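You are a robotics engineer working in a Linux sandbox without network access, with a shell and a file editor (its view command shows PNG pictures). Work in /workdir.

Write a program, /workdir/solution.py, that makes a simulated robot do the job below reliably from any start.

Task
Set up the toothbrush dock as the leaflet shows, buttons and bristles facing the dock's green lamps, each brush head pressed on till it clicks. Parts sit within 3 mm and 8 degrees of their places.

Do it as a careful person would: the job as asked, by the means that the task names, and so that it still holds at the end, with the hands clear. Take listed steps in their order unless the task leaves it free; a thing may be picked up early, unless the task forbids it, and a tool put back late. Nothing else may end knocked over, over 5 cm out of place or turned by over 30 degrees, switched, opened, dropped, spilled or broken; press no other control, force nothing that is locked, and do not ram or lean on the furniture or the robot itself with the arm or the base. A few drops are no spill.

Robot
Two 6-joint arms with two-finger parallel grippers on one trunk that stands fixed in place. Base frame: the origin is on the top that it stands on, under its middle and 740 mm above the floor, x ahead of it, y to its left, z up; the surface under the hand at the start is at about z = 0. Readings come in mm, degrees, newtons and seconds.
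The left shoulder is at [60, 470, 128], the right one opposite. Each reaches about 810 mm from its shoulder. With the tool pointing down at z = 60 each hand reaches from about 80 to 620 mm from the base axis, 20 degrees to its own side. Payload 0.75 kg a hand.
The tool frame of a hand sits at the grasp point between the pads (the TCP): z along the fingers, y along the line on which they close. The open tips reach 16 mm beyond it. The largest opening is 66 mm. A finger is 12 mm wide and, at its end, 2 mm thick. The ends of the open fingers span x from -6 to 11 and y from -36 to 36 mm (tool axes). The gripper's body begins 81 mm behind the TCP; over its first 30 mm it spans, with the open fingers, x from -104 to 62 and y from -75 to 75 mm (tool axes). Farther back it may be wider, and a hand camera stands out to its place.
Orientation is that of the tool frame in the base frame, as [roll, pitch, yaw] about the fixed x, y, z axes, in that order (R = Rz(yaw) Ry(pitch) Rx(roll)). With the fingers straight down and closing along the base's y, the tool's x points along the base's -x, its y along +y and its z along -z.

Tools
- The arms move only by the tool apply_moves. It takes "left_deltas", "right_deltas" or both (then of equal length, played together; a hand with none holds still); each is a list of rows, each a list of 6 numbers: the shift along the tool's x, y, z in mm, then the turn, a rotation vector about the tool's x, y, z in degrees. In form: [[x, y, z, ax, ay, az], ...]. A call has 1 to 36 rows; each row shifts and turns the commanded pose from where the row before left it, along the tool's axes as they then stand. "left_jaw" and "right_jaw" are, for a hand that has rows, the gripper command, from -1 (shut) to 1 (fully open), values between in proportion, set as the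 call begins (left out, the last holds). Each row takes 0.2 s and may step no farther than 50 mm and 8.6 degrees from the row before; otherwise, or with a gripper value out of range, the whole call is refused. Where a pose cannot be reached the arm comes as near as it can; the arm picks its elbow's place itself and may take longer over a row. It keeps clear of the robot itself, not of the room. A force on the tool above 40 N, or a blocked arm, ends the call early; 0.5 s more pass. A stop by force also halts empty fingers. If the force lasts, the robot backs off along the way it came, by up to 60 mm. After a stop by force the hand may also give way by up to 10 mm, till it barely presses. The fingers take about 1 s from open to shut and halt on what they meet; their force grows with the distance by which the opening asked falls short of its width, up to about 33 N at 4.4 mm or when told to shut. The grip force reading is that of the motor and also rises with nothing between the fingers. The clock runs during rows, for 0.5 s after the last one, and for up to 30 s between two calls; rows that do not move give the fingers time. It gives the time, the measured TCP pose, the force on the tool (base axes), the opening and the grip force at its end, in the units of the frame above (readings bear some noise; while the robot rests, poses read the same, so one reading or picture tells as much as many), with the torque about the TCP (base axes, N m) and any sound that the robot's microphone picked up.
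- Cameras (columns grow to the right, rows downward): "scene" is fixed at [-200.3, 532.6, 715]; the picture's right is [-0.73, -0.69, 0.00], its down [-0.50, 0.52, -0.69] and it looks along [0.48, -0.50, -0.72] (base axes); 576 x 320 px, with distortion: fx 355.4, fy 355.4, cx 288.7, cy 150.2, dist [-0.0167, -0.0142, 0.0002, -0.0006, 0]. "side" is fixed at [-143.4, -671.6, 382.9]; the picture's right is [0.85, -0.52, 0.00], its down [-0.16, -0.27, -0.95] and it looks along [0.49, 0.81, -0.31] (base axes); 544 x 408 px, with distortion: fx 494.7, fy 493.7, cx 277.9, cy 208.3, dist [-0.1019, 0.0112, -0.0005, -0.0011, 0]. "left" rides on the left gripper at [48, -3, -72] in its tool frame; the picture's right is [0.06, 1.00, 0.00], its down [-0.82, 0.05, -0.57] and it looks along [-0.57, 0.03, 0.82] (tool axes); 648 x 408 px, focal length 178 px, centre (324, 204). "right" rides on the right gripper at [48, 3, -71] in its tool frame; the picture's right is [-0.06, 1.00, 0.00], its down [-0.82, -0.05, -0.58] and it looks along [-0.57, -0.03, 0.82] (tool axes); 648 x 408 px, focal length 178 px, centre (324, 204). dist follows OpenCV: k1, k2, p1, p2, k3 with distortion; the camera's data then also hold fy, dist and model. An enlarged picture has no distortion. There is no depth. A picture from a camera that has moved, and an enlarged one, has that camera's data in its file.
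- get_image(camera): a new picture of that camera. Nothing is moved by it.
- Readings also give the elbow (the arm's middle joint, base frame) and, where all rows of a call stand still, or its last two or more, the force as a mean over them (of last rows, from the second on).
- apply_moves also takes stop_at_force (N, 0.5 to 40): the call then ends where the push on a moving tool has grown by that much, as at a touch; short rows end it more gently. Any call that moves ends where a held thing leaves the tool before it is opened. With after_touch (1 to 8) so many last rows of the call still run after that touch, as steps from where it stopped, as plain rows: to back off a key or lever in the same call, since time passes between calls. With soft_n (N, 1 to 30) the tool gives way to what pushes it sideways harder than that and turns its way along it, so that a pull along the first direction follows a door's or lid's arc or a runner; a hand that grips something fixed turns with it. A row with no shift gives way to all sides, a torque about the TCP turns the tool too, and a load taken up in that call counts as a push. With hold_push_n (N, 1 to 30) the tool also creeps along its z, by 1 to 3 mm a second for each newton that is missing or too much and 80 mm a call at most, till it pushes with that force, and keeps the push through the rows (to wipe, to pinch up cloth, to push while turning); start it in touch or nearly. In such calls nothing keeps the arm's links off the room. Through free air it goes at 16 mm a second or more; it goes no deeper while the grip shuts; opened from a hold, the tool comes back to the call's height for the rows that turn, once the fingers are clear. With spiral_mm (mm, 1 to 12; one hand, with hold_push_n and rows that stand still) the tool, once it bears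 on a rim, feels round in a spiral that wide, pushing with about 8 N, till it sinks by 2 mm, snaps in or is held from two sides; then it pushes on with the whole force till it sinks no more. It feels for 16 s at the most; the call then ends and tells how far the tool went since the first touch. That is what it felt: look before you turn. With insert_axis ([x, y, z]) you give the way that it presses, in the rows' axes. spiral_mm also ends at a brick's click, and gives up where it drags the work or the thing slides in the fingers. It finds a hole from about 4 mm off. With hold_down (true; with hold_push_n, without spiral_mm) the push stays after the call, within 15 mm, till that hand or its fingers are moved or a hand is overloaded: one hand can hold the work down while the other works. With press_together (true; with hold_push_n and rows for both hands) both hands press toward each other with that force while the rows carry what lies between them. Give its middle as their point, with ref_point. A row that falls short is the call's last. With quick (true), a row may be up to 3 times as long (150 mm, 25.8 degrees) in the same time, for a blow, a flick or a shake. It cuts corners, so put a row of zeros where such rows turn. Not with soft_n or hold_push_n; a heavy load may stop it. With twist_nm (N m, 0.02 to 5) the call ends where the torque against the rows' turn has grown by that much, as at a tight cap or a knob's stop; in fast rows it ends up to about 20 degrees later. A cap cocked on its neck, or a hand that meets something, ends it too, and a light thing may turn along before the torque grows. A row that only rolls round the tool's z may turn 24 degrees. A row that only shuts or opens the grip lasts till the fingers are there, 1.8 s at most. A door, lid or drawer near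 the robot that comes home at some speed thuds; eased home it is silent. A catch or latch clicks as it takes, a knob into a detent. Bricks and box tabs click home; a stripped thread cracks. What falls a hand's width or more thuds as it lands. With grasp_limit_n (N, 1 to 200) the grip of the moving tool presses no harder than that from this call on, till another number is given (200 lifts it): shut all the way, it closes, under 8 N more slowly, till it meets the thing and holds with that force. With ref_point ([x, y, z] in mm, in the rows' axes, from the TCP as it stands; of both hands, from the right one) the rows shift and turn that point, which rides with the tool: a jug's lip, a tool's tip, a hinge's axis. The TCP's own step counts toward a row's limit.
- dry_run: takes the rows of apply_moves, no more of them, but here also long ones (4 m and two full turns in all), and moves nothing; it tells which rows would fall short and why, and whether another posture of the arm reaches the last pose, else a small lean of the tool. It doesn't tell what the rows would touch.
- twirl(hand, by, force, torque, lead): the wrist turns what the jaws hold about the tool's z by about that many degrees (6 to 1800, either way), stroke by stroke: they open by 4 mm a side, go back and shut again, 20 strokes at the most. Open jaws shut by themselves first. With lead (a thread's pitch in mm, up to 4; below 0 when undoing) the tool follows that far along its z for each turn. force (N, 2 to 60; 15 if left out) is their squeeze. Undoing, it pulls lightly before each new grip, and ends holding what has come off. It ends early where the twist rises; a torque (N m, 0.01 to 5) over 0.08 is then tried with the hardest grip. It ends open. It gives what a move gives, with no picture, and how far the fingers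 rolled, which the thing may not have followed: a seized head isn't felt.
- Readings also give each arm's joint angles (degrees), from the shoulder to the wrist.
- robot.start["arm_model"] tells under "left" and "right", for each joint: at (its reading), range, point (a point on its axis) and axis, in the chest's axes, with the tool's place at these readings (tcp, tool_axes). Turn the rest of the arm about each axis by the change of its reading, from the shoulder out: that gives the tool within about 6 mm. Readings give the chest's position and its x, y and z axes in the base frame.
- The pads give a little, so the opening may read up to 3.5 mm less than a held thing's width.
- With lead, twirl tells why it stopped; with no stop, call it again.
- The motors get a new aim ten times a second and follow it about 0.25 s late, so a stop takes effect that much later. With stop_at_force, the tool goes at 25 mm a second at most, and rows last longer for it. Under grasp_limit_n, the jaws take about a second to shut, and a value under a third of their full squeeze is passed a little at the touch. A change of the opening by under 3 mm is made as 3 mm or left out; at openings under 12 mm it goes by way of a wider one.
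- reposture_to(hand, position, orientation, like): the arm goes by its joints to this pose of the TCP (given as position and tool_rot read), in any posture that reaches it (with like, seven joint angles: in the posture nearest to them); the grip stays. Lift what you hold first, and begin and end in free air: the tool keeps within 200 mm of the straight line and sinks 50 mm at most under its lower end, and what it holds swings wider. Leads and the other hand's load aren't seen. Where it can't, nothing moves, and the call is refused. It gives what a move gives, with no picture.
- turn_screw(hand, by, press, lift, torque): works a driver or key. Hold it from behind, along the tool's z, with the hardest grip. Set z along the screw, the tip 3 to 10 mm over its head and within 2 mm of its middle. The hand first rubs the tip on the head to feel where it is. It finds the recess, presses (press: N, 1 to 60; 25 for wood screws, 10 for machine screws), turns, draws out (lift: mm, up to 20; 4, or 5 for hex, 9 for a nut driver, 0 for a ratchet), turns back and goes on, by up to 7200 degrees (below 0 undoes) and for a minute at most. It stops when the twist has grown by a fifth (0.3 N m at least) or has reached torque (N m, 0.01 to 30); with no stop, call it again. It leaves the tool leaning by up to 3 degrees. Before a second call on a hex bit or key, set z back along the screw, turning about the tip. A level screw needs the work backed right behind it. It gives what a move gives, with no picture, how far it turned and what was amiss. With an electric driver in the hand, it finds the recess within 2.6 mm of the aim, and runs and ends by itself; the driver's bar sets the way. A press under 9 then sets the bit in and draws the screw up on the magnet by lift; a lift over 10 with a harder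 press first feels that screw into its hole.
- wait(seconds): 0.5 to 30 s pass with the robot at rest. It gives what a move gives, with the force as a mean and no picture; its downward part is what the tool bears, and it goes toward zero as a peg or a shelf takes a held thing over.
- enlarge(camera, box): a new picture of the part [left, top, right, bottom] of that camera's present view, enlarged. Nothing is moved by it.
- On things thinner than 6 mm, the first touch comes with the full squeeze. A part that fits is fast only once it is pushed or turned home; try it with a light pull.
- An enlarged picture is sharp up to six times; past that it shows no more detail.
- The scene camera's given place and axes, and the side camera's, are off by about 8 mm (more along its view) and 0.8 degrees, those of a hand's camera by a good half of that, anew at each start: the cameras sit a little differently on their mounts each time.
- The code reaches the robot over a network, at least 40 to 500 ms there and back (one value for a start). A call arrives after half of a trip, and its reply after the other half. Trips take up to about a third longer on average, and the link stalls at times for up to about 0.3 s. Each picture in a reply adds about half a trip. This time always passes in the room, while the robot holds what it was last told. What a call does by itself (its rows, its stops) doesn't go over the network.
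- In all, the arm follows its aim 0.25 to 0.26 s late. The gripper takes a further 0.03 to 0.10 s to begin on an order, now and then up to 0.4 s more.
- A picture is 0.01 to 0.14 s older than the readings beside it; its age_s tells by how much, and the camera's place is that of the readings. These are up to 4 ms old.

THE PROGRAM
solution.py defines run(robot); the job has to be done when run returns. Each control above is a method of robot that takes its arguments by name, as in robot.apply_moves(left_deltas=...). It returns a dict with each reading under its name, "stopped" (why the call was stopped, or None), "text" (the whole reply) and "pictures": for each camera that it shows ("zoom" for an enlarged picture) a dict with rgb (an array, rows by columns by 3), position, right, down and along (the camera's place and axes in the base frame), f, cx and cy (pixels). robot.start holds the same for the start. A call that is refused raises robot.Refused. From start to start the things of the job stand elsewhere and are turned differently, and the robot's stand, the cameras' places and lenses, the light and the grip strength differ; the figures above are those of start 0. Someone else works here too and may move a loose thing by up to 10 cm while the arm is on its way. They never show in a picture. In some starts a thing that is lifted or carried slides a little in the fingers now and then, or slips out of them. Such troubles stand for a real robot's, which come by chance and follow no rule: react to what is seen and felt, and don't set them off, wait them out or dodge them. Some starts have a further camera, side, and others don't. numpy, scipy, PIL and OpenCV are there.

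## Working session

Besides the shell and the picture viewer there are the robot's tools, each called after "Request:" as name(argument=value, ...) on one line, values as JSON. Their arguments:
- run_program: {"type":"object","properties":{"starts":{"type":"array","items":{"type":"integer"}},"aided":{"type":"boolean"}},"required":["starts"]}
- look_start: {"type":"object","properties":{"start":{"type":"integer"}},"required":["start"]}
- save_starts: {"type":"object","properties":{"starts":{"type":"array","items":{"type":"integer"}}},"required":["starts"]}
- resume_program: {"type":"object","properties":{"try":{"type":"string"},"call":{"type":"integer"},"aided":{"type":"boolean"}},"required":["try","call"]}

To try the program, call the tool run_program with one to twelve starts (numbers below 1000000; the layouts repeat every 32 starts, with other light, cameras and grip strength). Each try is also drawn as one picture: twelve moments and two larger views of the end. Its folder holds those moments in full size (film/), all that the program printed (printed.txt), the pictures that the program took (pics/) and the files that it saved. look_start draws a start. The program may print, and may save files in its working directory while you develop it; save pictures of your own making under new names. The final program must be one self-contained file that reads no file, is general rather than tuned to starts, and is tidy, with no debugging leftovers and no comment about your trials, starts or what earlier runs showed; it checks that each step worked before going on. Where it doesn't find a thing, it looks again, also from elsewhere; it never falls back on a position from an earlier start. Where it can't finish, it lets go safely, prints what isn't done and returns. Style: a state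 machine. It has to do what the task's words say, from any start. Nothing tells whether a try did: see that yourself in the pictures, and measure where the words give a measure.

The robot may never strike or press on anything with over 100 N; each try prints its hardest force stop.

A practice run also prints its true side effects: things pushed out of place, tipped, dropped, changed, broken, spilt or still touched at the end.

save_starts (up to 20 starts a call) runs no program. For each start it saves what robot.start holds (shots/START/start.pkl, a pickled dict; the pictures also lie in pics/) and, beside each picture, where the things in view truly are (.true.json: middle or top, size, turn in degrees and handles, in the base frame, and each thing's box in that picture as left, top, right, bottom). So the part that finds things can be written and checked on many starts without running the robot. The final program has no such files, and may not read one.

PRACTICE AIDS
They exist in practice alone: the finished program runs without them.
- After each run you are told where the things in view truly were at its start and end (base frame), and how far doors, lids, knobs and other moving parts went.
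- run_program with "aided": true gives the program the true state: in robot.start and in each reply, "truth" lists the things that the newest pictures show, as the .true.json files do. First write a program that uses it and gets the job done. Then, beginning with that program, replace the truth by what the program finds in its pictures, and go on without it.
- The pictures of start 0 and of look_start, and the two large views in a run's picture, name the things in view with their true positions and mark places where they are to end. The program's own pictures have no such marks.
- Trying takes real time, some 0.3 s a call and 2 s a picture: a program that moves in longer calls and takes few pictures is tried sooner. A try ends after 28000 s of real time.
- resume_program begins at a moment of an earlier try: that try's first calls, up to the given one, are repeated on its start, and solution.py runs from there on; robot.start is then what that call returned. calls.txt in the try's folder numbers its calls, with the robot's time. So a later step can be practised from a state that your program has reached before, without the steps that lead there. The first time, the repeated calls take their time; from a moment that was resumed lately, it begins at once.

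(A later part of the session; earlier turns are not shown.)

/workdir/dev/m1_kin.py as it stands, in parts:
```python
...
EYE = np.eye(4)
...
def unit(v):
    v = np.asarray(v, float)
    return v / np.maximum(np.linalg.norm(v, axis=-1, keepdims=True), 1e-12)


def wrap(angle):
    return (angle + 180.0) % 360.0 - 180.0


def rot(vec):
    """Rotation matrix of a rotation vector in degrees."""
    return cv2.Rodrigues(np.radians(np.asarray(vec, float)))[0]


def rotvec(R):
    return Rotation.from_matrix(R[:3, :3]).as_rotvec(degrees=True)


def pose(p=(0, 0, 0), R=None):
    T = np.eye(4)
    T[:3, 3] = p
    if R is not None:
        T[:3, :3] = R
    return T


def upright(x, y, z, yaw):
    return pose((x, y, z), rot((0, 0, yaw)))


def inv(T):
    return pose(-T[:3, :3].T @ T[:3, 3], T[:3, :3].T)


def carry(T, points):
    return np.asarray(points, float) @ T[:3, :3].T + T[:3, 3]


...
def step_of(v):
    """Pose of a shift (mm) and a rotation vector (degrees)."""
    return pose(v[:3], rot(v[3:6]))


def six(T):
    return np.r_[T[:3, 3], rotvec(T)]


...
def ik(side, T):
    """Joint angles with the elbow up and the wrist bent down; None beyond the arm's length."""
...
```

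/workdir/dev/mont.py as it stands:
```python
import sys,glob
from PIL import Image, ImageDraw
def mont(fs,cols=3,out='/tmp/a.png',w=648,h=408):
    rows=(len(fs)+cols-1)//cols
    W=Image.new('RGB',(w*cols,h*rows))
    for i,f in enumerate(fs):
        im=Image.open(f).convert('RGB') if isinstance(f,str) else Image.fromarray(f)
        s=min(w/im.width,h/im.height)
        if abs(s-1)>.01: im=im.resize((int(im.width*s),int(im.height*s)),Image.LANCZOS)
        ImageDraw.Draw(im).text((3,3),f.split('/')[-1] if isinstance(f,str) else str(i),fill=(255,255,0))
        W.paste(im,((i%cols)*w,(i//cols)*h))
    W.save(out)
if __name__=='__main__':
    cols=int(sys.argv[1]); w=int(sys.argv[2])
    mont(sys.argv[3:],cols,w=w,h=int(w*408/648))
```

View /tmp/a.png

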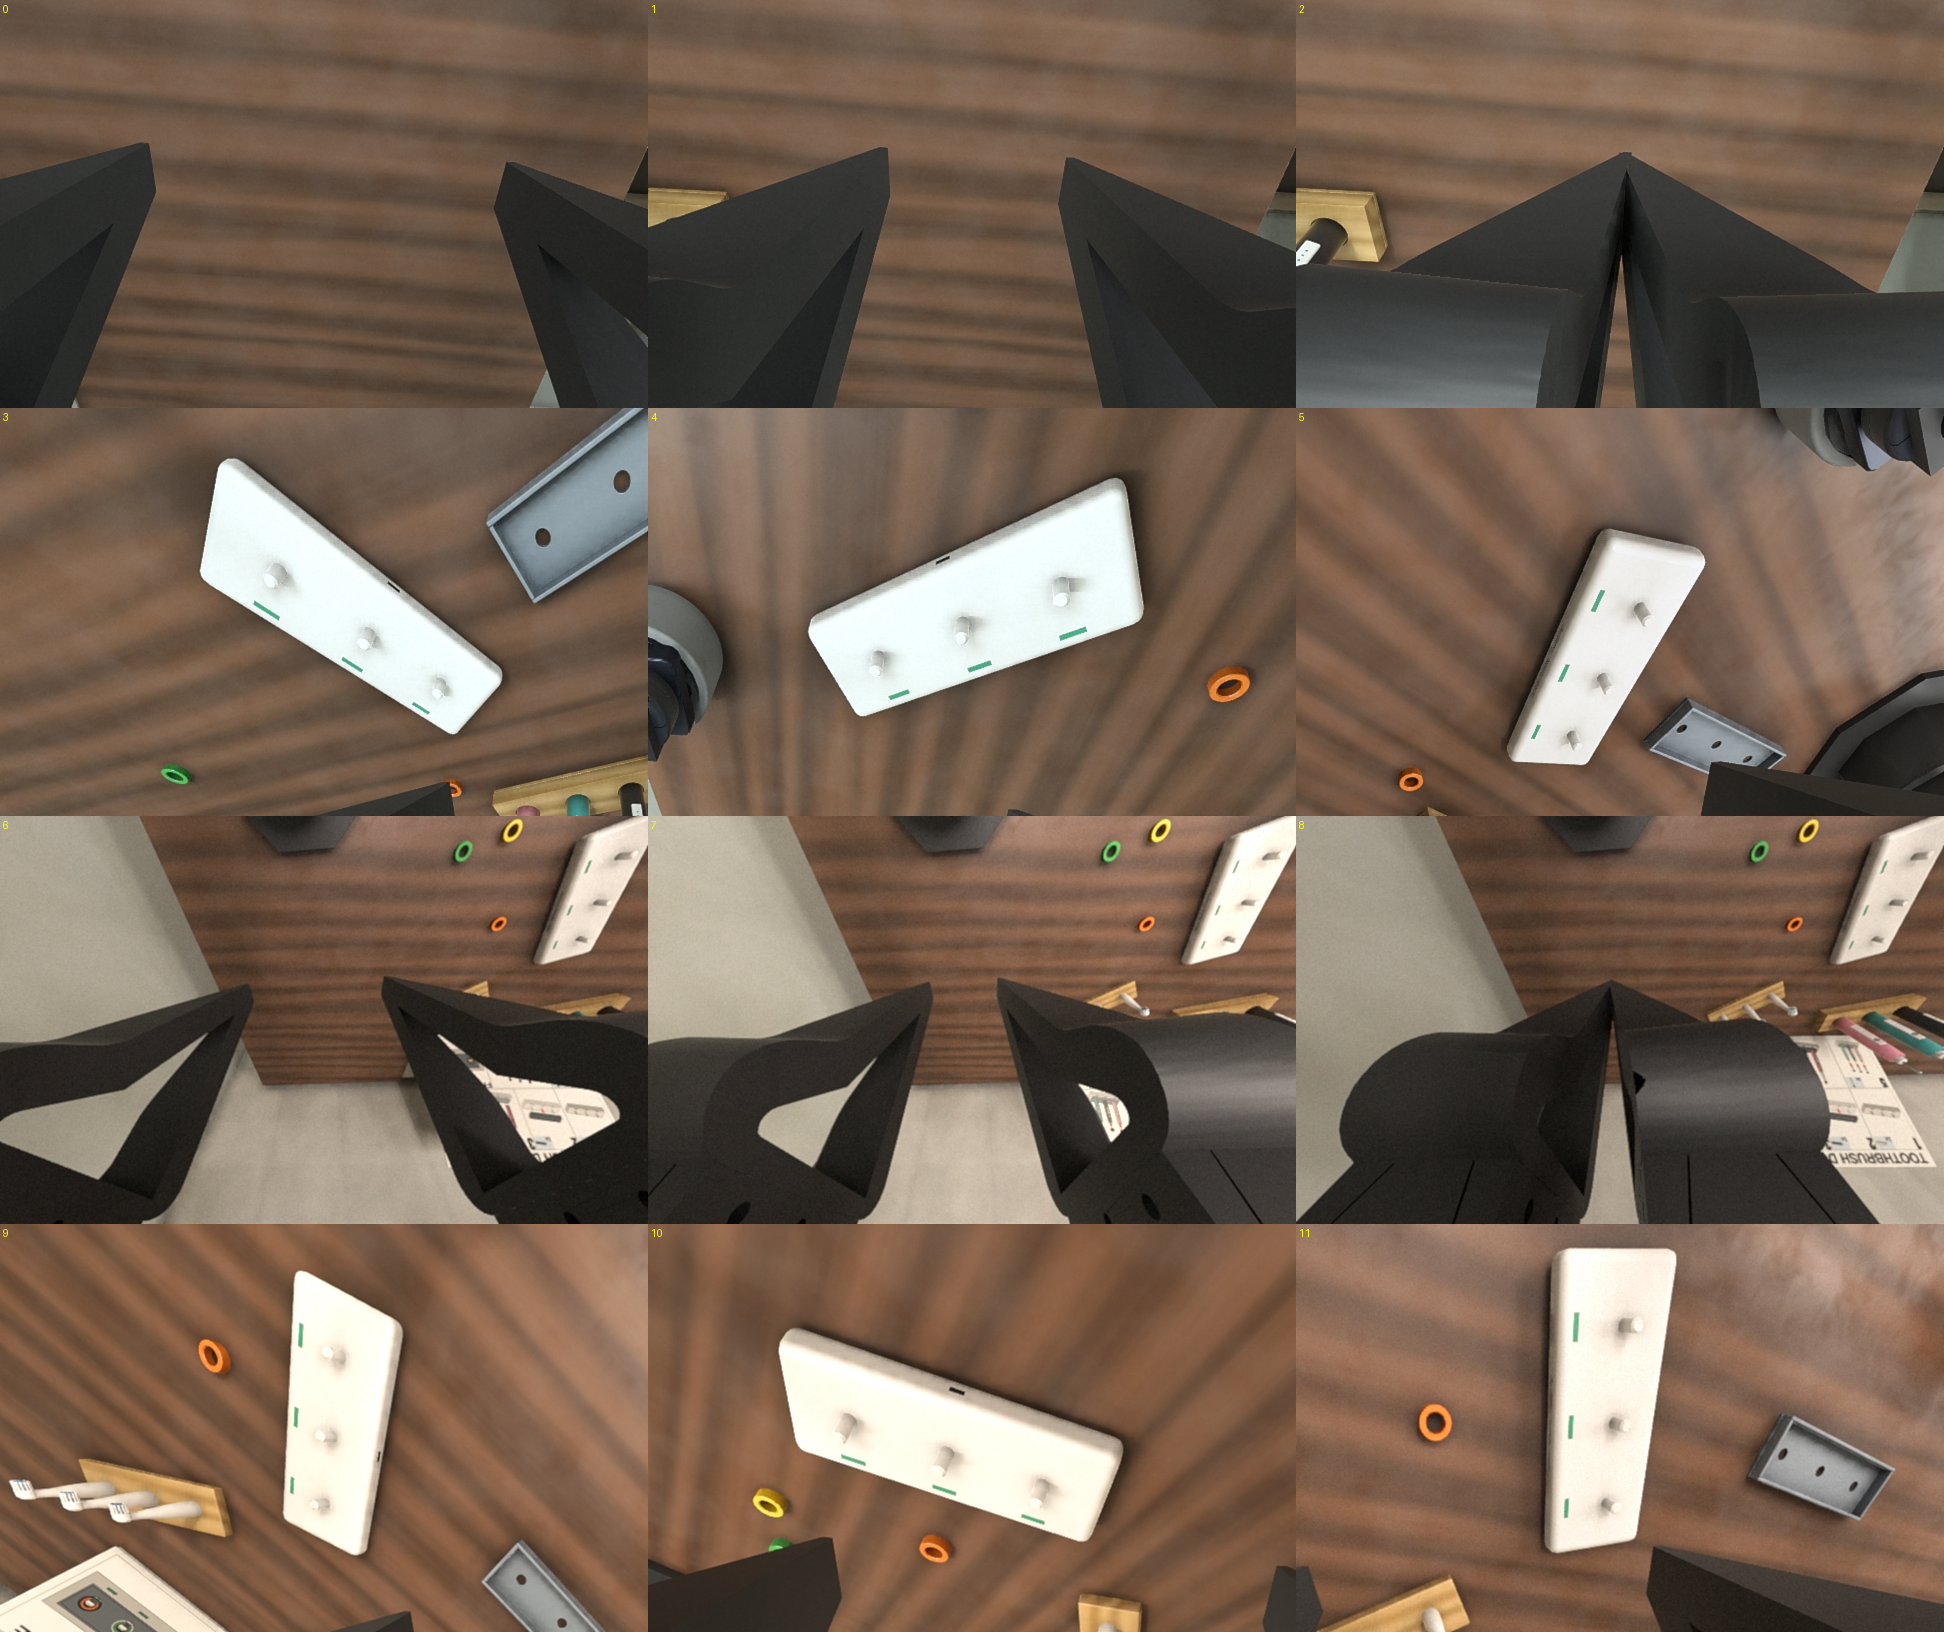

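```bash
cd /workdir/dev; cat > m2_shape.py <<'E'
from m1_kin import *  # BUILD-DROP
from scipy.spatial import ConvexHull  # BUILD-TOP
# ---------------------------------------------------------------- shapes

WHITE, BLACK, SLATE, STEEL, WOOD, PINK, TEAL, YELLOW, GREEN, ORANGE, LAMP, BUTTON = range(12)


def box_corners(size, centre):
    signs = np.array([[a, b, c] for a in (-1, 1) for b in (-1, 1) for c in (-1, 1)])
    return signs * np.asarray(size, float) / 2 + centre


class Shape:
    """A rigid thing: the outlines that it shows to a camera and the solids that block a view."""

    def __init__(self):
        self.edges = np.zeros((0, 15))   # point, tangent, two face normals, fillet radius, stuff, marking
        self.skin = np.zeros((0, 11))    # round surfaces: centre, axis, radius, slope, stuff, spare
        self.hulls, self.cones, self.corners = [], [], np.zeros((0, 3))

    def _add(self, p, t, n1, n2, fillet, stuff, marking):
        cols = [np.broadcast_to(np.asarray(v, float), p.shape) for v in (p, unit(t), unit(n1), unit(n2))]
        self.edges = np.vstack([self.edges, np.hstack(cols + [np.tile([fillet, stuff, marking], (len(p), 1))])])
        return self

    def line(self, a, b, n1, n2, stuff, gap, fillet=0.0, marking=False):
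        """Edge between two faces; a marking lies on face n1 and has its outside towards n2."""
        a, b = np.asarray(a, float), np.asarray(b, float)
        n = max(2, int(round(np.linalg.norm(b - a) / gap)))
        return self._add(a + np.outer((np.arange(n) + 0.5) / n, b - a), b - a, n1, n2, fillet, stuff, marking)

    def circle(self, radius, z, n1, n2, stuff, count, fillet=0.0, marking=False, frame=EYE):
        """Round edge about the frame's z; its face normals are given as (radial, axial)."""
        a = (np.arange(count) + 0.5) * 2 * np.pi / count
        R = frame[:3, :3]
        out, axis = np.column_stack([np.cos(a), np.sin(a), 0 * a]) @ R.T, R[:, 2]
        return self._add(frame[:3, 3] + radius * out + z * axis, np.cross(axis, out),
                         n1[0] * out + n1[1] * axis, n2[0] * out + n2[1] * axis, fillet, stuff, marking)

    def patch(self, size, frame, stuff, gap):
        """Rectangular marking in the frame's x-y plane."""
        pts = carry(frame, [[a * size[0] / 2, b * size[1] / 2, 0] for a, b in ((-1, -1), (1, -1), (1, 1), (-1, 1))])
        for a, b in zip(pts, np.roll(pts, -1, 0)):
            self.line(a, b, frame[:3, 2], np.cross(b - a, frame[:3, 2]), stuff, gap, marking=True)
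        return self

    def solid(self, points):
        planes = np.unique(ConvexHull(points).equations.round(5), axis=0)
        self.hulls.append(planes)
        self.corners = np.vstack([self.corners, points])
        return self

    def box(self, size, centre, stuff, gap, fillet=0.0, solid=True):
        half, axes = np.asarray(size, float) / 2 - fillet, np.eye(3)
        for k in range(3):
            i, j = (k + 1) % 3, (k + 2) % 3
            for si in (-1, 1):
                for sj in (-1, 1):
                    mid = centre + si * half[i] * axes[i] + sj * half[j] * axes[j]
                    self.line(mid - half[k] * axes[k], mid + half[k] * axes[k], si * axes[i], sj * axes[j], stuff, gap, fillet)
        if solid:
            self.solid(box_corners(np.asarray(size) - 0.6 * fillet, centre))
        return self

    def turned(self, profile, stuff, gap, count=24, frame=EYE, solid=True):
        """Body of revolution about the frame's z; the profile runs upwards as (radius, z)."""
        profile = np.asarray(profile, float)
        normals = [(0, -1)] + [tuple(unit([z1 - z0, r0 - r1])) for (r0, z0), (r1, z1) in zip(profile, profile[1:])] + [(0, 1)]
        for (r, z), n1, n2 in zip(profile, normals, normals[1:]):
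            self.circle(r, z, n1, n2, stuff, count, frame=frame)
            self.corners = np.vstack([self.corners, carry(frame, box_corners((2 * r, 2 * r, 0), (0, 0, z))[::2])])
        for (r0, z0), (r1, z1) in zip(profile, profile[1:]):
            n = int(round((z1 - z0) / gap))
            for k in (np.arange(n) + 0.5) / max(n, 1):
                centre = carry(frame, (0, 0, z0 + k * (z1 - z0)))
                self.skin = np.vstack([self.skin, np.r_[centre, frame[:3, 2], r0 + k * (r1 - r0), (r1 - r0) / (z1 - z0), stuff, 0, 0]])
            if solid:
                self.cones.append((inv(frame), r0, z0, r1, z1))
        return self

    def outline(self, eye):
        """Points of the visible outline, the outward normals of their sight planes, and the stuff inside."""
        p, t, n1, n2 = (self.edges[:, k:k + 3] for k in (0, 3, 6, 9))
        fillet, stuff, marking = self.edges[:, 12:].T
        v = eye - p
        v = v - t * (v * t).sum(1, keepdims=True)
        dist, v = np.linalg.norm(v, axis=1), unit(v)
        m = np.cross(t, v)
        m *= np.where((m * np.where(marking[:, None] > 0, n2, n1 + n2)).sum(1) < 0, -1, 1)[:, None]
        sine = np.clip(fillet / np.maximum(dist, 1e-6), 0, 1)
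        m = m * np.sqrt(1 - sine ** 2)[:, None] + v * sine[:, None]
        f1, f2 = (v * n1).sum(1) - sine, (v * n2).sum(1) - sine
        seen = np.where(marking > 0, f1 > 0.08, f1 * f2 < 0)
        points, normals, stuffs = [(p + fillet[:, None] * m)[seen]], [m[seen]], [stuff[seen]]
        if len(self.skin):
            c, axis, r, slope = self.skin[:, :3], self.skin[:, 3:6], self.skin[:, 6], self.skin[:, 7]
            along = ((eye - c) * axis).sum(1)
            aside = eye - c - axis * along[:, None]
            cosine = (r + slope * along) / np.maximum(np.linalg.norm(aside, axis=1), 1e-6)
            seen, cosine = np.abs(cosine) < 0.95, np.clip(cosine, -1, 1)[:, None]
            for sign in (-1, 1):
                out = unit(aside) * cosine + sign * np.cross(axis, unit(aside)) * np.sqrt(1 - cosine ** 2)
                points.append((c + r[:, None] * out)[seen])
                normals.append(unit(out - slope[:, None] * axis)[seen])
                stuffs.append(self.skin[seen, 8])
        points, normals, stuffs = np.vstack(points), np.vstack(normals), np.concatenate(stuffs).astype(int)
        free = ~self.blocks(eye, points + 0.35 * normals + 1.5 * unit(eye - points), -0.1)
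        return points[free], normals[free], stuffs[free]

    def blocks(self, eye, points, margin):
        """Which lines of sight from the eye to these points pass through the thing, grown by a margin."""
        hit = np.zeros(len(points), bool)
        for planes in self.hulls:
            start, rate = planes[:, :3] @ eye + planes[:, 3] - margin, (points - eye) @ planes[:, :3].T
            cut = -start / np.where(np.abs(rate) < 1e-9, 1e-9, rate)
            hit |= np.where(rate < -1e-9, cut, 0).max(1, initial=0) < np.where(rate >= -1e-9, cut, 1).min(1, initial=1)
        for back, r0, z0, r1, z1 in self.cones:
            e = carry(back, eye)
            d = carry(back, points) - e
            dz = np.where(np.abs(d[:, 2]) < 1e-9, 1e-9, d[:, 2])
            grow = max(margin, 0)
            ta, tb = (z0 - grow - e[2]) / dz, (z1 + grow - e[2]) / dz
            lo, hi = np.maximum(np.minimum(ta, tb), 0), np.minimum(np.maximum(ta, tb), 1)
            k = (r1 - r0) / (z1 - z0 + 2 * grow)
            ra, rb = r0 + margin + k * (e[2] - z0 + grow), k * dz
            A, B = d[:, 0] ** 2 + d[:, 1] ** 2 - rb ** 2, d[:, :2] @ e[:2] - ra * rb
            nearest = np.clip(-B / np.where(np.abs(A) < 1e-9, 1e-9, A), lo, hi)
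            depth = np.min([A * t * t + 2 * B * t for t in (lo, hi, nearest)], 0) + e[0] ** 2 + e[1] ** 2 - ra ** 2
            hit |= (lo < hi) & (depth < 0)
        return hit


E
cat > m3_edge.py <<'E'
from m2_shape import *  # BUILD-DROP
from scipy.ndimage import gaussian_filter1d  # BUILD-TOP
# ---------------------------------------------------------------- pictures and edge fitting


def ramp(x, lo, hi):
    return np.clip((x - lo) / (hi - lo), 0, 1)


class Picture:
    """A picture, white-balanced, with its camera's pose in whatever frame the things in it are sought."""

    def __init__(self, data, gain=(1, 1, 1)):
        self.raw = np.asarray(data["rgb"], np.float32)
        self.rgb = self.raw * np.asarray(gain, np.float32)
        self.f, self.centre = float(data["f"]), np.array([data["cx"], data["cy"]]) - 0.5
        self.size = np.array(self.raw.shape[1::-1])
        u, _, vt = np.linalg.svd(np.column_stack([data["right"], data["down"], data["along"]]))
        self.given = pose(data["position"], u @ vt)
        self.camera = self.given

    def project(self, points):
        c = carry(inv(self.camera), points)
        return self.centre + self.f * c[..., :2] / np.maximum(c[..., 2:], 1.0)

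    def rays(self, uv):
        uv = (np.atleast_2d(uv) - self.centre) / self.f
        return unit(np.column_stack([uv, np.ones(len(uv))])) @ self.camera[:3, :3].T

    def at_height(self, uv, z):
        d = self.rays(uv)
        return self.camera[:3, 3] + d * ((z - self.camera[2, 3]) / np.minimum(d[:, 2], -1e-3))[:, None]

    def holds(self, uv, border=2):
        return ((uv > border) & (uv < self.size - 1 - border)).all(-1)

    def colours(self, uv):
        uv = np.asarray(uv, np.float32)
        return cv2.remap(self.rgb, uv[..., 0], uv[..., 1], cv2.INTER_LINEAR, borderMode=cv2.BORDER_REPLICATE)


def likeness(rgb, stuff):
    """How well colours fit a stuff, from 0 to 1."""
    top, low = rgb.max(-1), rgb.min(-1)
    r, g, b = rgb[..., 0], rgb[..., 1], rgb[..., 2]
    sat = (top - low) / (top + 12)
    if stuff in (WHITE, BLACK, SLATE, STEEL, BUTTON):
        warm = (r - b) / (top + 12)
        if stuff == WHITE:
            return ramp(sat, 0.36, 0.2) * ramp(top, 50, 90)
        if stuff == BLACK:
            return ramp(warm, 0.3, 0.14) * ramp(top, 150, 100) * ramp(sat, 0.45, 0.3)
        if stuff == STEEL:
            return ramp(sat, 0.6, 0.4)
        return ramp(warm, 0.16, 0.04) * ramp(sat, 0.42, 0.3)
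    hue = np.degrees(np.arctan2(np.sqrt(3) * (g - b), 2 * r - g - b))
    middle, width, weakest = HUES[stuff]
    return ramp(np.abs(wrap(hue - middle)), width + 8, width) * ramp(sat, weakest - 0.12, weakest)


HUES = {WOOD: (39, 7, 0.4), PINK: (-15, 16, 0.22), TEAL: (178, 16, 0.3), YELLOW: (50, 9, 0.58),
        GREEN: (125, 22, 0.36), ORANGE: (22, 9, 0.66), LAMP: (150, 22, 0.2)}


def find_edges(pic, uv, normal, stuff, reach, keep=3):
    """The best few edges along each normal: their offsets in pixels and their merits."""
    offsets = np.arange(-reach - 5, reach + 6)
    along = np.column_stack([-normal[:, 1], normal[:, 0]])
    grid = uv[:, None] + offsets[None, :, None] * normal[:, None]
    profile = np.mean([pic.colours(grid + k * along[:, None]) for k in (-2, -1, 0, 1, 2)], 0)
    slope = gaussian_filter1d(profile, 1.0, axis=1, order=1)
    inside = (np.roll(profile, 2, 1) + np.roll(profile, 3, 1)) / 2
    outside = (np.roll(profile, -2, 1) + np.roll(profile, -3, 1)) / 2
    strength = np.linalg.norm(slope, axis=2)
    merit = 1 - np.exp(-np.maximum(strength - 1.0, 0) / (3 + 0.04 * np.minimum(inside.max(2), outside.max(2))))
    for kind in np.unique(stuff):
        rows = stuff == kind
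        a, b = inside[rows], outside[rows]
        fits = likeness(a, kind)
        if kind == WHITE:
            fits *= ramp(a.min(2) - b.min(2), 0, 0.12 * a.min(2) + 8)
        elif kind in (BLACK, BUTTON):
            fits *= ramp(b.max(2) - a.max(2), -4, 10)
        elif kind == SLATE:
            fits *= 1 - 0.8 * likeness(b, kind) * ramp(np.abs(a.max(2) - b.max(2)), 70, 35)
        elif kind != STEEL:
            fits *= 1 - 0.7 * likeness(b, kind)
        merit[rows] *= fits
    before, after = np.roll(strength, 1, 1), np.roll(strength, -1, 1)
    merit *= (strength >= before) & (strength > after) & (np.abs(offsets) <= reach) & pic.holds(grid, 3)
    best = np.argsort(-merit, 1)[:, :keep]
    fine = offsets + np.clip(0.5 * (before - after) / np.minimum(before - 2 * strength + after, -1e-6), -0.5, 0.5)
    return np.take_along_axis(fine, best, 1), np.take_along_axis(merit, best, 1)


def sight_lines(pic, shape, T, others=(), margin=1.5):
    """A thing's unhidden outline in a picture: pixels, normals, stuff, and pixels moved per step of its pose."""
    M = inv(pic.camera) @ T
    points, normals, stuff = shape.outline(inv(M)[:3, 3])
    c = carry(M, points)
    uv = pic.centre + pic.f * c[:, :2] / np.maximum(c[:, 2:], 1.0)
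    ok = (c[:, 2] > 12) & pic.holds(uv, 4)
    for other, place in others:
        if ok.any():
            back = inv(place)
            ok[ok] = ~other.blocks(carry(back, pic.camera[:3, 3]), carry(back @ T, points[ok]), margin)
    points, normals, stuff, c, uv = points[ok], normals[ok], stuff[ok], c[ok], uv[ok]
    flat = (normals @ M[:3, :3].T)[:, :2]
    scale = pic.f / (c[:, 2] * np.linalg.norm(flat, axis=1))
    return uv, unit(flat), stuff, np.hstack([normals, np.radians(np.cross(points, normals))]) * scale[:, None]


class Fit:
    """A pose found in pictures, the information that the edges gave about it, and the share of outline found."""

    def __init__(self, T, info, share, count, miss):
        self.T, self.info, self.share, self.count, self.miss = T, info, share, count, miss


def fit_pose(pics, shape, T, cov, others=(), start=None, rounds=5, margin=1.5):
    """Fits a shape's outline to the edges in pictures, given a prior pose and its covariance in the shape's axes."""
    prior, weight = T, np.linalg.inv(cov)
    T = T if start is None else start
    spread = cov
    fit = Fit(T, np.zeros((6, 6)), 0.0, 0, 0.0)
    for turn in range(rounds):
        rows, found, merits = [], [], []
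        for pic in pics:
            uv, normal, stuff, J = sight_lines(pic, shape, T, others, margin)
            if len(uv):
                doubt = np.sqrt(np.einsum("ij,jk,ik->i", J, spread, J))
                offsets, merit = find_edges(pic, uv, normal, stuff, int(np.clip(2.5 * np.percentile(doubt, 85) + 3, 4, 70)))
                rows.append(J), found.append(offsets), merits.append(merit)
        if sum(map(len, rows)) < 8:
            return fit
        J, found, merits = np.vstack(rows), np.vstack(found), np.vstack(merits)
        doubt = np.sqrt(np.einsum("ij,jk,ik->i", J, spread, J))
        away, step = six(inv(prior) @ T), np.zeros(6)
        for shrink in (1.5, 1.0, 0.7, 0.5, 0.35, 0.25, 0.17, 0.12):
            width = np.maximum(doubt * shrink, 0.7)[:, None]
            miss = found - (J @ step)[:, None]
            vote = merits * np.exp(-0.5 * (miss / width) ** 2)
            vote /= vote.sum(1, keepdims=True) + 0.08
            w = vote.sum(1) / width[:, 0] ** 2
            info = (J * w[:, None]).T @ J
            step = np.linalg.solve(info + weight, J.T @ ((vote * found).sum(1) / width[:, 0] ** 2) - weight @ away)
        T = T @ step_of(step)
        miss = np.where(merits > 0.15, np.abs(found - (J @ step)[:, None]), 99).min(1)
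        good = miss < 1.5
        fit = Fit(T, info, good.mean(), int(good.sum()), float(np.sqrt(np.mean(miss[good] ** 2))) if good.any() else 9.0)
        spread = spread * 0.12
        if turn >= 1 and np.percentile(doubt, 85) < 6 and np.abs(J @ step).max() < 1.0:
            break
    return fit


def adjoint(T):
    """Carries a small step given in the axes of T into the axes of the frame that T is given in."""
    R, (x, y, z) = T[:3, :3], T[:3, 3]
    A = np.zeros((6, 6))
    A[:3, :3] = A[3:, 3:] = R
    A[:3, 3:] = np.radians(np.array([[0, -z, y], [z, 0, -x], [-y, x, 0]]) @ R)
    return A


def spread_of(*sigmas):
    return np.diag(np.square(np.array(sigmas, float)))


E
cat > dbg.py <<'E'
from m3_edge import *
from mont import mont
np.set_printoptions(precision=2,suppress=True,linewidth=200)
def draw(pic,items,others=(),scale=1):
    im=np.clip(pic.rgb,0,255).astype(np.uint8).copy()
    if scale!=1: im=cv2.resize(im,None,fx=scale,fy=scale,interpolation=cv2.INTER_CUBIC)
    for shape,T in items:
        uv,n,st,J=sight_lines(pic,shape,T,[o for o in others if o[0] is not shape or not np.allclose(o[1],T)])
        if not len(uv): continue
        off,mer=find_edges(pic,uv,n,st,5)
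        good=np.where(mer>.15,np.abs(off),99).min(1)<1.5
        for p,g in zip((uv+.5)*scale-.5,good): cv2.circle(im,tuple(int(round(x*16)) for x in p),18,(0,255,0) if g else (255,0,0),-1,cv2.LINE_AA,4)
    return im
def refine_shape(make,p0,names,obs,iters=4,reach=5,sig=None,verbose=True):
    """obs: list of dict(pics,T,cov,others); joint fit of shape parameters and poses."""
    p=dict(p0)
    for it in range(iters):
        S=make(**p); Ss=[make(**{**p,n:p[n]+0.004}) for n in names]
        H=np.diag([1/(sig or {}).get(n,3.)**2 for n in names]); g=np.zeros(len(names)); rs=[]
        for o in obs:
            f=fit_pose(o['pics'],S,o.get('T0',o['T']),o['cov'],o.get('others',()),start=o['T'],rounds=3); o['T']=f.T; o['fit']=f
            A=[];b=[];W=[]
            for pic in o['pics']:
                uv,n,st,J=sight_lines(pic,S,f.T,o.get('others',()))
                if len(uv)<5: continue
                off,mer=find_edges(pic,uv,n,st,reach)
                k=np.argmax(mer*np.exp(-.5*(off/reach*1.5)**2),1); r=off[np.arange(len(k)),k]; w=mer[np.arange(len(k)),k]/(1+(r/(reach/3))**2)**2
                cols=[]
                for S2 in Ss:
                    u2=sight_lines(pic,S2,f.T)[0]
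                    d=np.linalg.norm(uv[:,None]-u2[None],axis=2); j=d.argmin(1)
                    w=w*(d.min(1)<0.3); cols.append(((u2[j]-uv)*n).sum(1)/0.004)
                A.append(np.hstack([J,np.array(cols).T]));b.append(r);W.append(w)
            if not A: continue
            A=np.vstack(A);b=np.concatenate(b);W=np.concatenate(W)
            N=(A*W[:,None]).T@A; y=A.T@(W*b); N[:6,:6]+=np.linalg.inv(o['cov'])
            K=np.linalg.solve(N[:6,:6],N[:6,6:]); H+=N[6:,6:]-N[6:,:6]@K; g+=y[6:]-K.T@y[:6]; rs.append(np.sqrt((W*b*b).sum()/max(W.sum(),1e-9)))
        d=np.linalg.solve(H,g)
        for n,x in zip(names,d): p[n]+=float(x)
        if verbose and it==iters-1: print('rms',np.mean(rs).round(3),'share',np.mean([o['fit'].share for o in obs]).round(2),{n:(round(p[n],2),round(float(s),2)) for n,s in zip(names,np.sqrt(np.diag(np.linalg.inv(H))))})
    return p
E
cat > t3.py <<'E'
import pickle,time
from dbg import *
def dock(L=200,W=85,H=24,fil=5,ly=-33,lw=16,lh=4,pitch=56,lz=0.2):
    s=Shape().box((L,W,H),np.array([0,0,H/2]),WHITE,4,fil)
    for k in(-1,0,1): s.patch((lw,lh),pose((k*pitch,ly,H+lz)),LAMP,1.5)
    return s
def thing(r,name): 
    t=[t for t in r['truth'] if name in t['name']][0]; return upright(t['centre'][0],t['centre'][1],0,t['yaw'])
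obs=[];S=dock()
for st in(19,6):
    R=pickle.load(open(f'../runs/007_start{st}/rec.pkl','rb')); D=thing(R['start'],'dock')
    for e in R['rec']:
        if e['tag']!='dock':continue
        pic=Picture(e['pic']); v=pic.raw.min(2); w=np.median(pic.raw[v>np.percentile(v,95)],0); pic=Picture(e['pic'],w.mean()/w)
        m=(pic.rgb.min(2)>0.75*w.mean()).astype(np.uint8); n,lab,stt,cen=cv2.connectedComponentsWithStats(m)
        hull=cv2.convexHull(pic.project(carry(D,S.corners)).astype(np.float32)); mo=cv2.moments(hull); c0=np.array([mo['m10'],mo['m01']])/mo['m00']
        k=1+np.argmax(stt[1:,4]*np.exp(-(np.linalg.norm(cen[1:]-c0,axis=1)/80)**2))
        a,b=pic.rays(c0)[0],pic.rays(cen[k])[0]; E=pose(pic.camera[:3,3])@pose((0,0,0),rot(np.degrees(np.cross(a,b))))@pose(-pic.camera[:3,3])
        f=fit_pose([pic],S,E@D,spread_of(6,6,10,4,4,4))
        obs.append(dict(pics=[pic],T=f.T,cov=spread_of(2,2,4,2,2,2),st=st,h=e['cam'],D=D,e=e,fit=f))
print(np.array([o['fit'].share for o in obs]))
p=dict(L=200,W=85,H=24,fil=5,ly=-33,lw=16,lh=4,pitch=56,lz=0.2)
p=refine_shape(dock,p,['W','H','fil','ly','lw','lh','pitch'],obs[::2],iters=4,reach=8)
p=refine_shape(dock,p,['W','H','fil','ly','lw','lh','pitch'],obs,iters=3,reach=3)
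print(np.array([o['fit'].share for o in obs]))
pickle.dump(obs,open('/tmp/obs.pkl','wb'))
mont([draw(o['pics'][0],[(dock(**p),o['T'])]) for o in obs[3::20]],3)
E
time python3 t3.py
```

```text
numpy/_core/fromnumeric.py:3860: RuntimeWarning: Mean of empty slice.
  return _methods._mean(a, axis=axis, dtype=dtype,
numpy/_core/_methods.py:136: RuntimeWarning: invalid value encountered in divide
  ret = um.true_divide(
Traceback (most recent call last):
  File "/workdir/dev/t3.py", line 17, in <module>
    k=1+np.argmax(stt[1:,4]*np.exp(-(np.linalg.norm(cen[1:]-c0,axis=1)/80)**2))
        ~~~~~~~~~^^^^^^^^^^^^^^^^^^^^^^^^^^^^^^^^^^^^^^^^^^^^^^^^^^^^^^^^^^^^^^
ValueError: attempt to get argmax of an empty sequence

real	0m5.332s
user	0m4.714s
sys	0m0.774s
```

View /tmp/a.png

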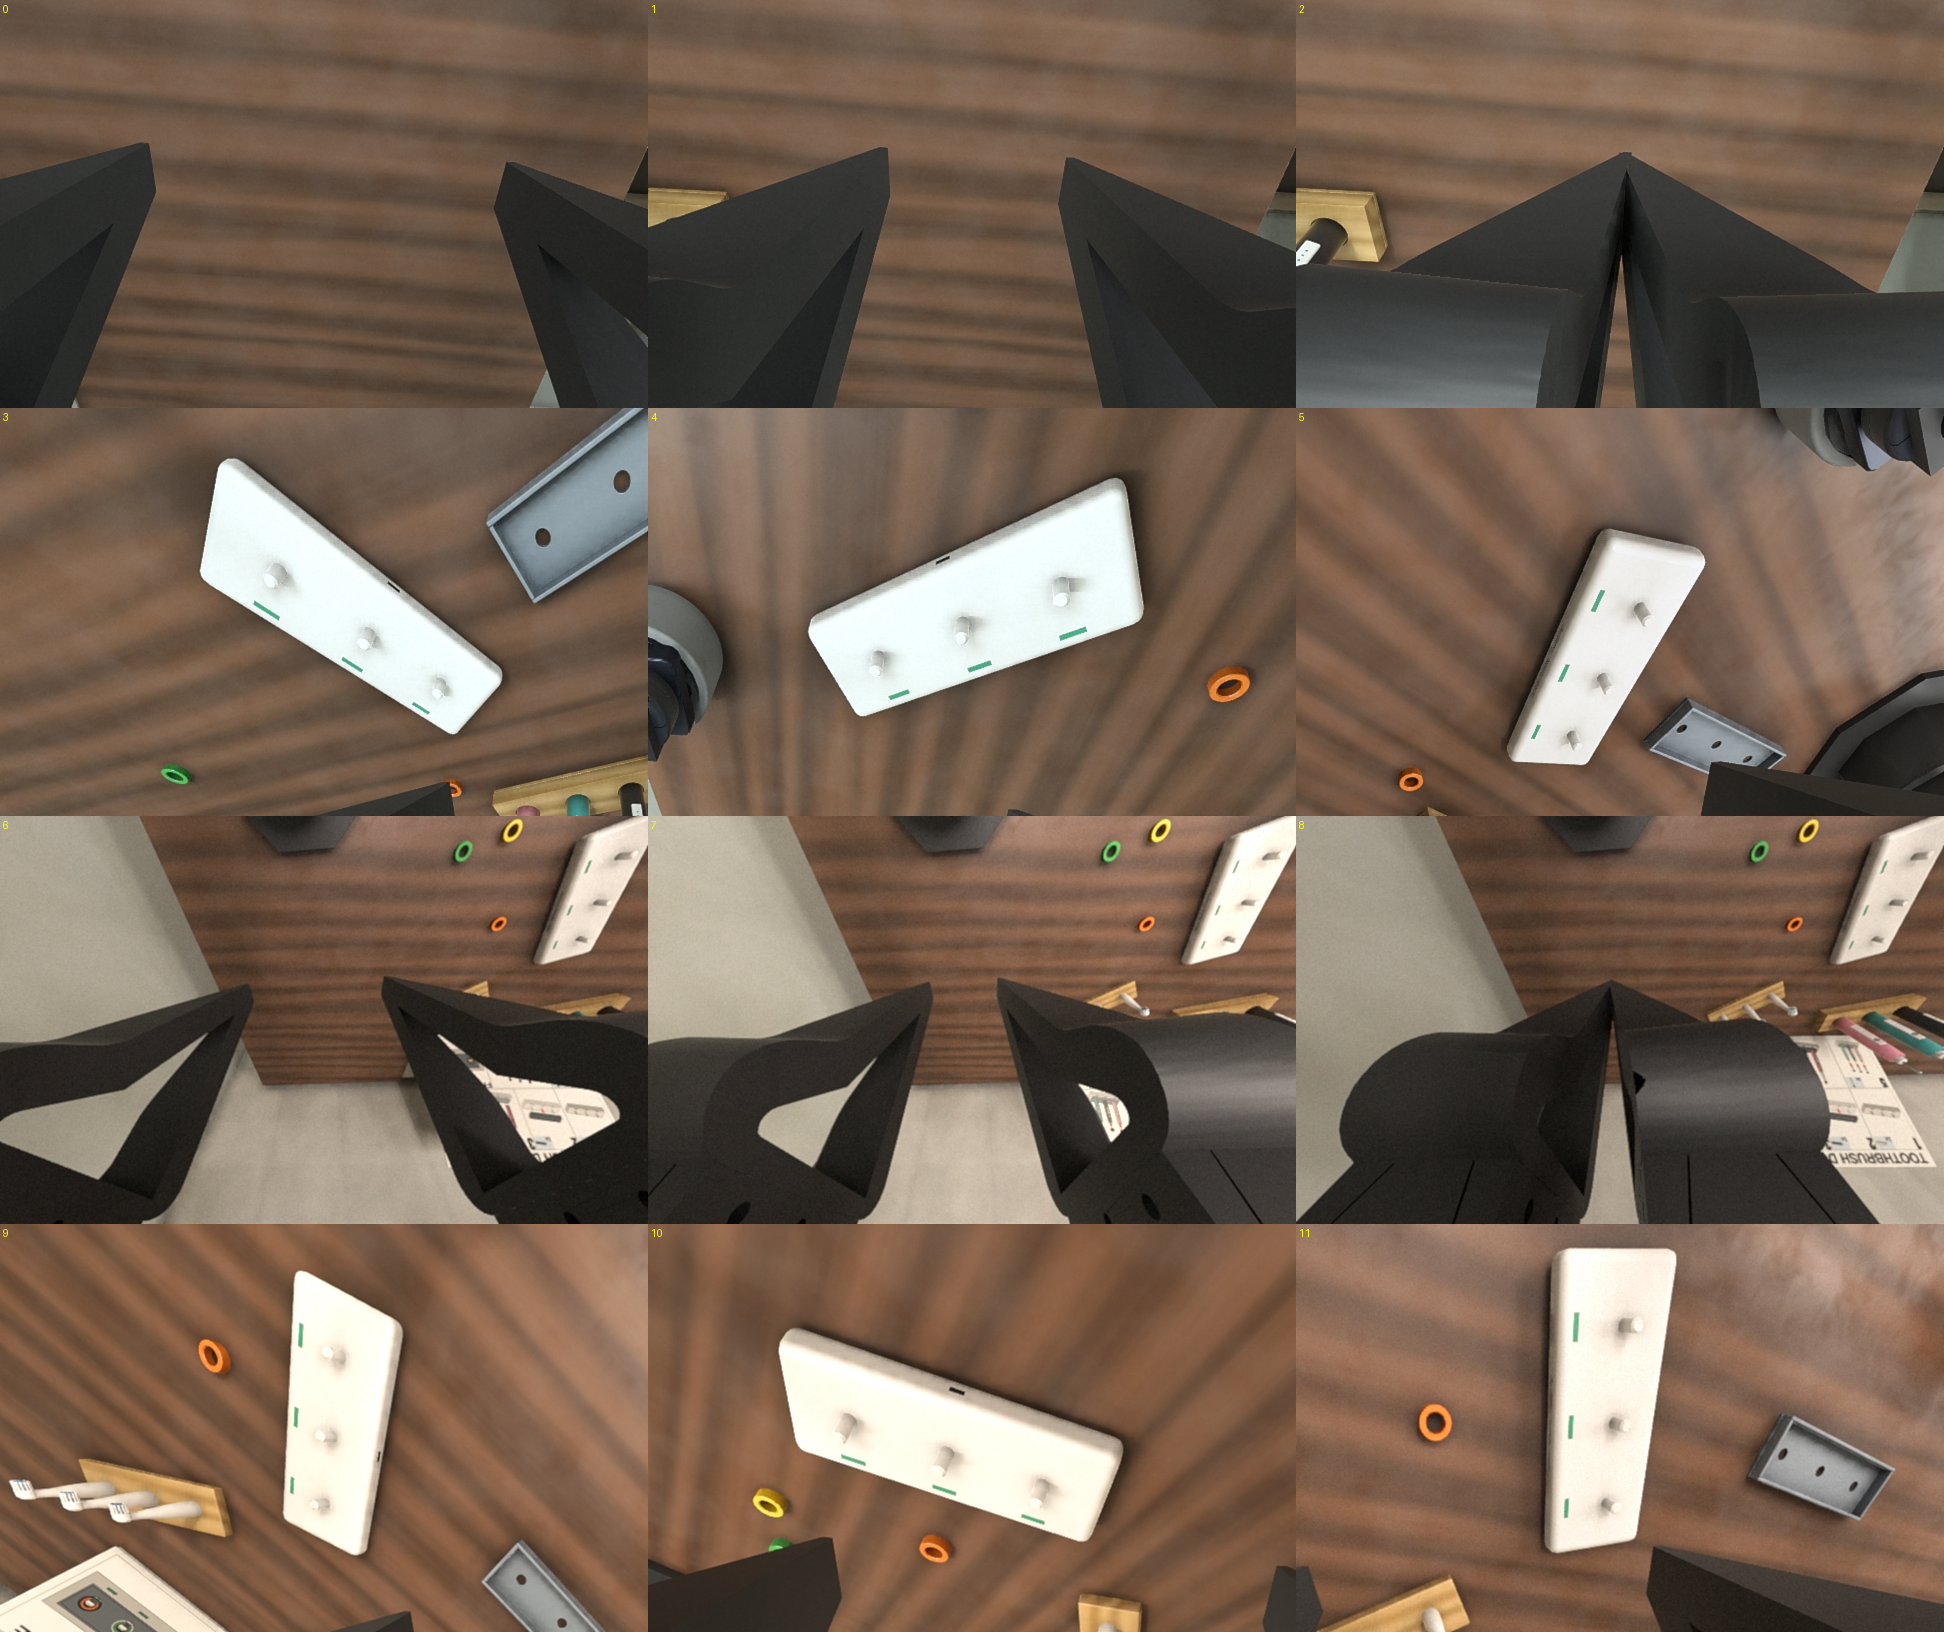

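```bash
cd /workdir/dev; sed -i 's/v>np.percentile(v,95)/v>=np.percentile(v,95)/' t3.py; sed -i 's/obs\[3::20\]\],3)/obs[3::40]],3)/' t3.py; time python3 t3.py
```

```text
[0.84 0.9  0.74 0.89 0.65 0.85 0.88 0.9  0.89 0.65 0.78 0.82 0.9  0.75 0.89 0.87 0.83 0.87 0.66 0.72 0.78 0.64 0.81 0.89 0.9  0.87 0.86 0.85 0.87 0.65 0.87 0.89 0.89 0.92 0.9  0.88 0.89 0.91 0.9
 0.88 0.91 0.91 0.91 0.9  0.9  0.91 0.88 0.91 0.91 0.91 0.9  0.9  0.86 0.9  0.9  0.89 0.86 0.88 0.89 0.89 0.77 0.61 0.86 0.87 0.6  0.88 0.87 0.88 0.79 0.87 0.89 0.86 0.88 0.9  0.88 0.86 0.82 0.85
 0.83 0.8  0.88 0.77 0.85 0.85 0.88 0.61 0.65 0.89 0.85 0.87 0.85 0.9  0.88 0.89 0.59 0.86 0.65 0.58 0.34 0.9  0.85 0.82 0.54 0.88 0.87 0.91 0.89 0.85 0.9  0.87 0.9  0.82 0.68 0.79 0.86 0.03 0.27
 0.51 0.48 0.89]
rms 0.177 share 0.94 {'W': (84.91, 0.06), 'H': (21.77, 0.07), 'fil': (6.45, 0.12), 'ly': (-31.0, 0.04), 'lw': (15.8, 0.04), 'lh': (3.84, 0.02), 'pitch': (60.03, 0.03)}
rms 0.122 share 0.95 {'W': (84.94, 0.05), 'H': (21.84, 0.05), 'fil': (6.55, 0.09), 'ly': (-30.97, 0.03), 'lw': (15.8, 0.03), 'lh': (3.84, 0.02), 'pitch': (60.02, 0.02)}
[1.   1.   1.   1.   0.99 1.   1.   1.   1.   1.   1.   1.   1.   1.   1.   1.   1.   0.97 1.   1.   1.   1.   1.   1.   1.   1.   1.   0.99 1.   1.   1.   1.   1.   1.   1.   1.   1.   1.   1.
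 1.   1.   1.   1.   1.   1.   1.   1.   1.   1.   1.   1.   1.   1.   1.   1.   1.   1.   1.   1.   1.   1.   1.   1.   0.97 1.   0.99 0.96 0.99 0.86 0.98 0.99 1.   0.98 1.   1.   1.   0.93 1.
 0.97 0.92 1.   0.83 0.94 0.98 0.97 0.75 1.   1.   1.   1.   0.96 1.   0.98 1.   0.59 0.95 0.61 0.56 0.35 1.   0.95 0.89 0.51 0.96 0.97 1.   1.   0.94 1.   0.99 1.   1.   1.   1.   1.   0.03 0.24
 0.58 0.54 1.  ]
real	0m18.294s
user	0m16.751s
sys	0m1.751s
```

```bash
cd /workdir/dev; cat > t4.py <<'E'
import pickle,time
from dbg import *
obs=pickle.load(open('/tmp/obs.pkl','rb'))
def read(r,h): return pose(r[h+'_position'],Rotation.from_euler('xyz',r[h+'_tool_rot'],degrees=True).as_matrix())
M={h:[] for h in('left','right')}
for i in range(32):
    s=pickle.load(open(f'../shots/{i}/start.pkl','rb'))
    for h in M: M[h].append(six(inv(read(s,h))@Picture(s['pictures'][h]).given))
for h in M: print(h,np.mean(M[h],0).round(3).tolist(),np.std(M[h],0)); M[h]=step_of(np.mean(M[h],0))
data={}
for o in obs:
    if o['fit'].share<.9: continue
    h=o['h']; C=o['pics'][0].given; Tr=C@inv(M[h]); q=ik(h,Tr)
    data.setdefault((o['st'],h),[]).append(dict(q=q,Tr=Tr,Z=inv(Tr)@o['T'],D=o['D'],info=o['fit'].info,cmd=o['e']['cmd'][h]))
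pickle.dump(data,open('/tmp/kin.pkl','wb'))
for k in [(19,'left'),(6,'right')]:
    print(k)
    for d in data[k][::2]:
        Tt=d['D']@inv(d['Z']); print(d['q'].round(0),'dp',Tt[:3,3]-d['Tr'][:3,3],'dR',rotvec(Tt@inv(d['Tr'])),'dq',ik(k[1],Tt)-d['q'])
E
python3 t4.py
```

```text
left [47.407, -2.766, -72.375, -28.081, -26.446, 83.632] [0.52 0.24 0.71 0.05 0.07 0.06]
right [47.437, 2.884, -70.759, -26.858, -28.538, 90.216] [0.62 0.41 0.47 0.05 0.06 0.05]
(19, 'left')
[ -28.    2.   72.  -30.  113. -124.] dp [-2.49 -2.28  0.79] dR [-1.7  -1.07  1.06] dq [ 0.05 -1.68  2.06 -0.67 -2.47 -0.03]
[-38. -15.  91. -22. 111. -92.] dp [-3.39 -4.5  -0.52] dR [-1.62 -0.68  0.84] dq [-0.54 -1.12  1.2  -0.79 -2.09 -0.86]
[-67.   5.  59.  16. 120. -35.] dp [-8.55 -3.75 -1.69] dR [-1.25 -0.36 -0.33] dq [-1.46 -1.12  1.74 -0.48 -1.55 -1.77]
[-44. -31. 101.  -6.  96. -32.] dp [-7.94 -2.53 -0.83] dR [-1.57 -0.7   0.32] dq [-1.81 -1.8   1.61 -0.08 -1.62 -2.07]
[-61. -14. 110.  -8.  60. -26.] dp [-6.3  -0.44 -0.17] dR [-1.35 -0.17  0.58] dq [-1.02 -1.24  1.6   0.11 -1.81 -1.53]
[-50.   1.  93.  -4.  81. -15.] dp [-6.33 -1.18 -0.42] dR [-1.42 -0.48  0.58] dq [-0.63 -1.51  2.01 -0.44 -1.97 -1.05]
[-61. -39. 105.   8.  91. -15.] dp [-10.21  -0.34  -3.17] dR [-1.61 -0.53 -0.19] dq [-3.65 -2.09  2.08  1.14 -1.13 -3.49]
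[-45. -39. 106. -22.  89.  -6.] dp [-6.54  1.09 -1.53] dR [-1.74 -0.39  0.51] dq [-0.76 -2.17  2.02 -0.37 -1.84 -0.9 ]
[-30.  -9.  83. -27. 103.  10.] dp [-4.73  0.71 -0.16] dR [-1.51 -0.67  0.87] dq [ 0.23 -1.98  2.42 -0.76 -1.97  0.05]
[-43.  -4.  80. -21.  93.  30.] dp [-5.33  1.09  0.1 ] dR [-1.4  -0.63  0.77] dq [-0.25 -2.03  2.59 -0.35 -2.23 -0.35]
[-46. -20.  90. -24. 100.  42.] dp [-5.14  0.98 -1.9 ] dR [-1.52 -0.45  0.71] dq [-0.27 -1.97  2.36 -0.42 -2.11 -0.35]
[-41.  11.  64. -26. 109.  54.] dp [-2.57  0.39 -0.19] dR [-1.27 -0.53  0.83] dq [ 0.12 -1.67  2.46 -0.38 -2.18  0.12]
[-31. -15.  89. -29. 104.  69.] dp [-2.55  1.29 -0.76] dR [-1.27 -0.63  0.91] dq [ 0.46 -1.58  1.87 -0.58 -1.61  0.16]
[-68.  -2.  83.   2.  96. 143.] dp [-4.63 -1.69 -2.34] dR [-1.8  -0.73  0.24] dq [-0.84 -1.43  2.19  0.08 -2.68 -1.14]
[-30.   0.  83. -20. 104. 152.] dp [ 0.87 -1.32 -0.12] dR [-1.11 -0.93  0.89] dq [ 0.2  -0.8   0.98 -0.44 -1.71 -0.15]
(6, 'right')
[  23.   -6.   71.   10.  115. -162.] dp [-5.86 -0.47 -6.62] dR [-0.7  -2.36  0.08] dq [ 1.44 -2.86  4.32 -1.99 -3.4   0.05]
[  20.  -23.   95.   24.  111. -119.] dp [-7.46  4.22 -6.48] dR [-0.66 -2.1  -0.14] dq [ 2.96 -2.24  2.58 -1.76 -2.87  1.6 ]
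[ 50.   9.  67.  16. 109. -58.] dp [-8.83 10.03 -5.98] dR [ 0.66 -1.87  0.17] dq [ 2.42 -0.93  2.15 -1.19 -3.32  1.14]
[ 57.  16.  80.   8.  87. -23.] dp [-5.51 11.88 -6.55] dR [ 0.92 -1.89  0.91] dq [ 1.94  0.41  0.54 -1.07 -2.84  0.8 ]
[ 39. -32. 101.  10.  94.  11.] dp [ 3.68 10.44 -1.46] dR [ 0.38 -2.26  0.27] dq [ 3.04  0.39  0.36 -2.02 -3.    1.72]
[50.  9. 67. 13. 98. 43.] dp [ 2.26 13.42 -4.74] dR [ 0.34 -2.26  0.28] dq [ 1.68  1.15 -0.74 -1.76 -2.28  0.53]
[44. -8. 84. 11. 98. 66.] dp [ 4.16  8.28 -6.28] dR [ 0.42 -2.63  0.23] dq [ 1.52 -0.01  1.26 -1.77 -3.53  0.29]
[ 56. -11.  82.   1. 115.  80.] dp [ 4.32  7.12 -7.3 ] dR [ 1.04 -2.25  0.53] dq [ 1.   -0.23  1.57 -1.38 -3.45  0.03]
[ 44.  -6. 107.  17.  74.  99.] dp [ 5.33  1.45 -8.8 ] dR [ 0.67 -2.33  0.73] dq [ 0.14  0.04  1.65 -0.75 -3.56 -1.51]
[ 59. -14.  92.   8.  98. 123.] dp [ 4.05  3.75 -6.58] dR [ 0.96 -2.24  0.45] dq [ 0.67 -0.47  1.7  -1.51 -3.16 -0.49]
```

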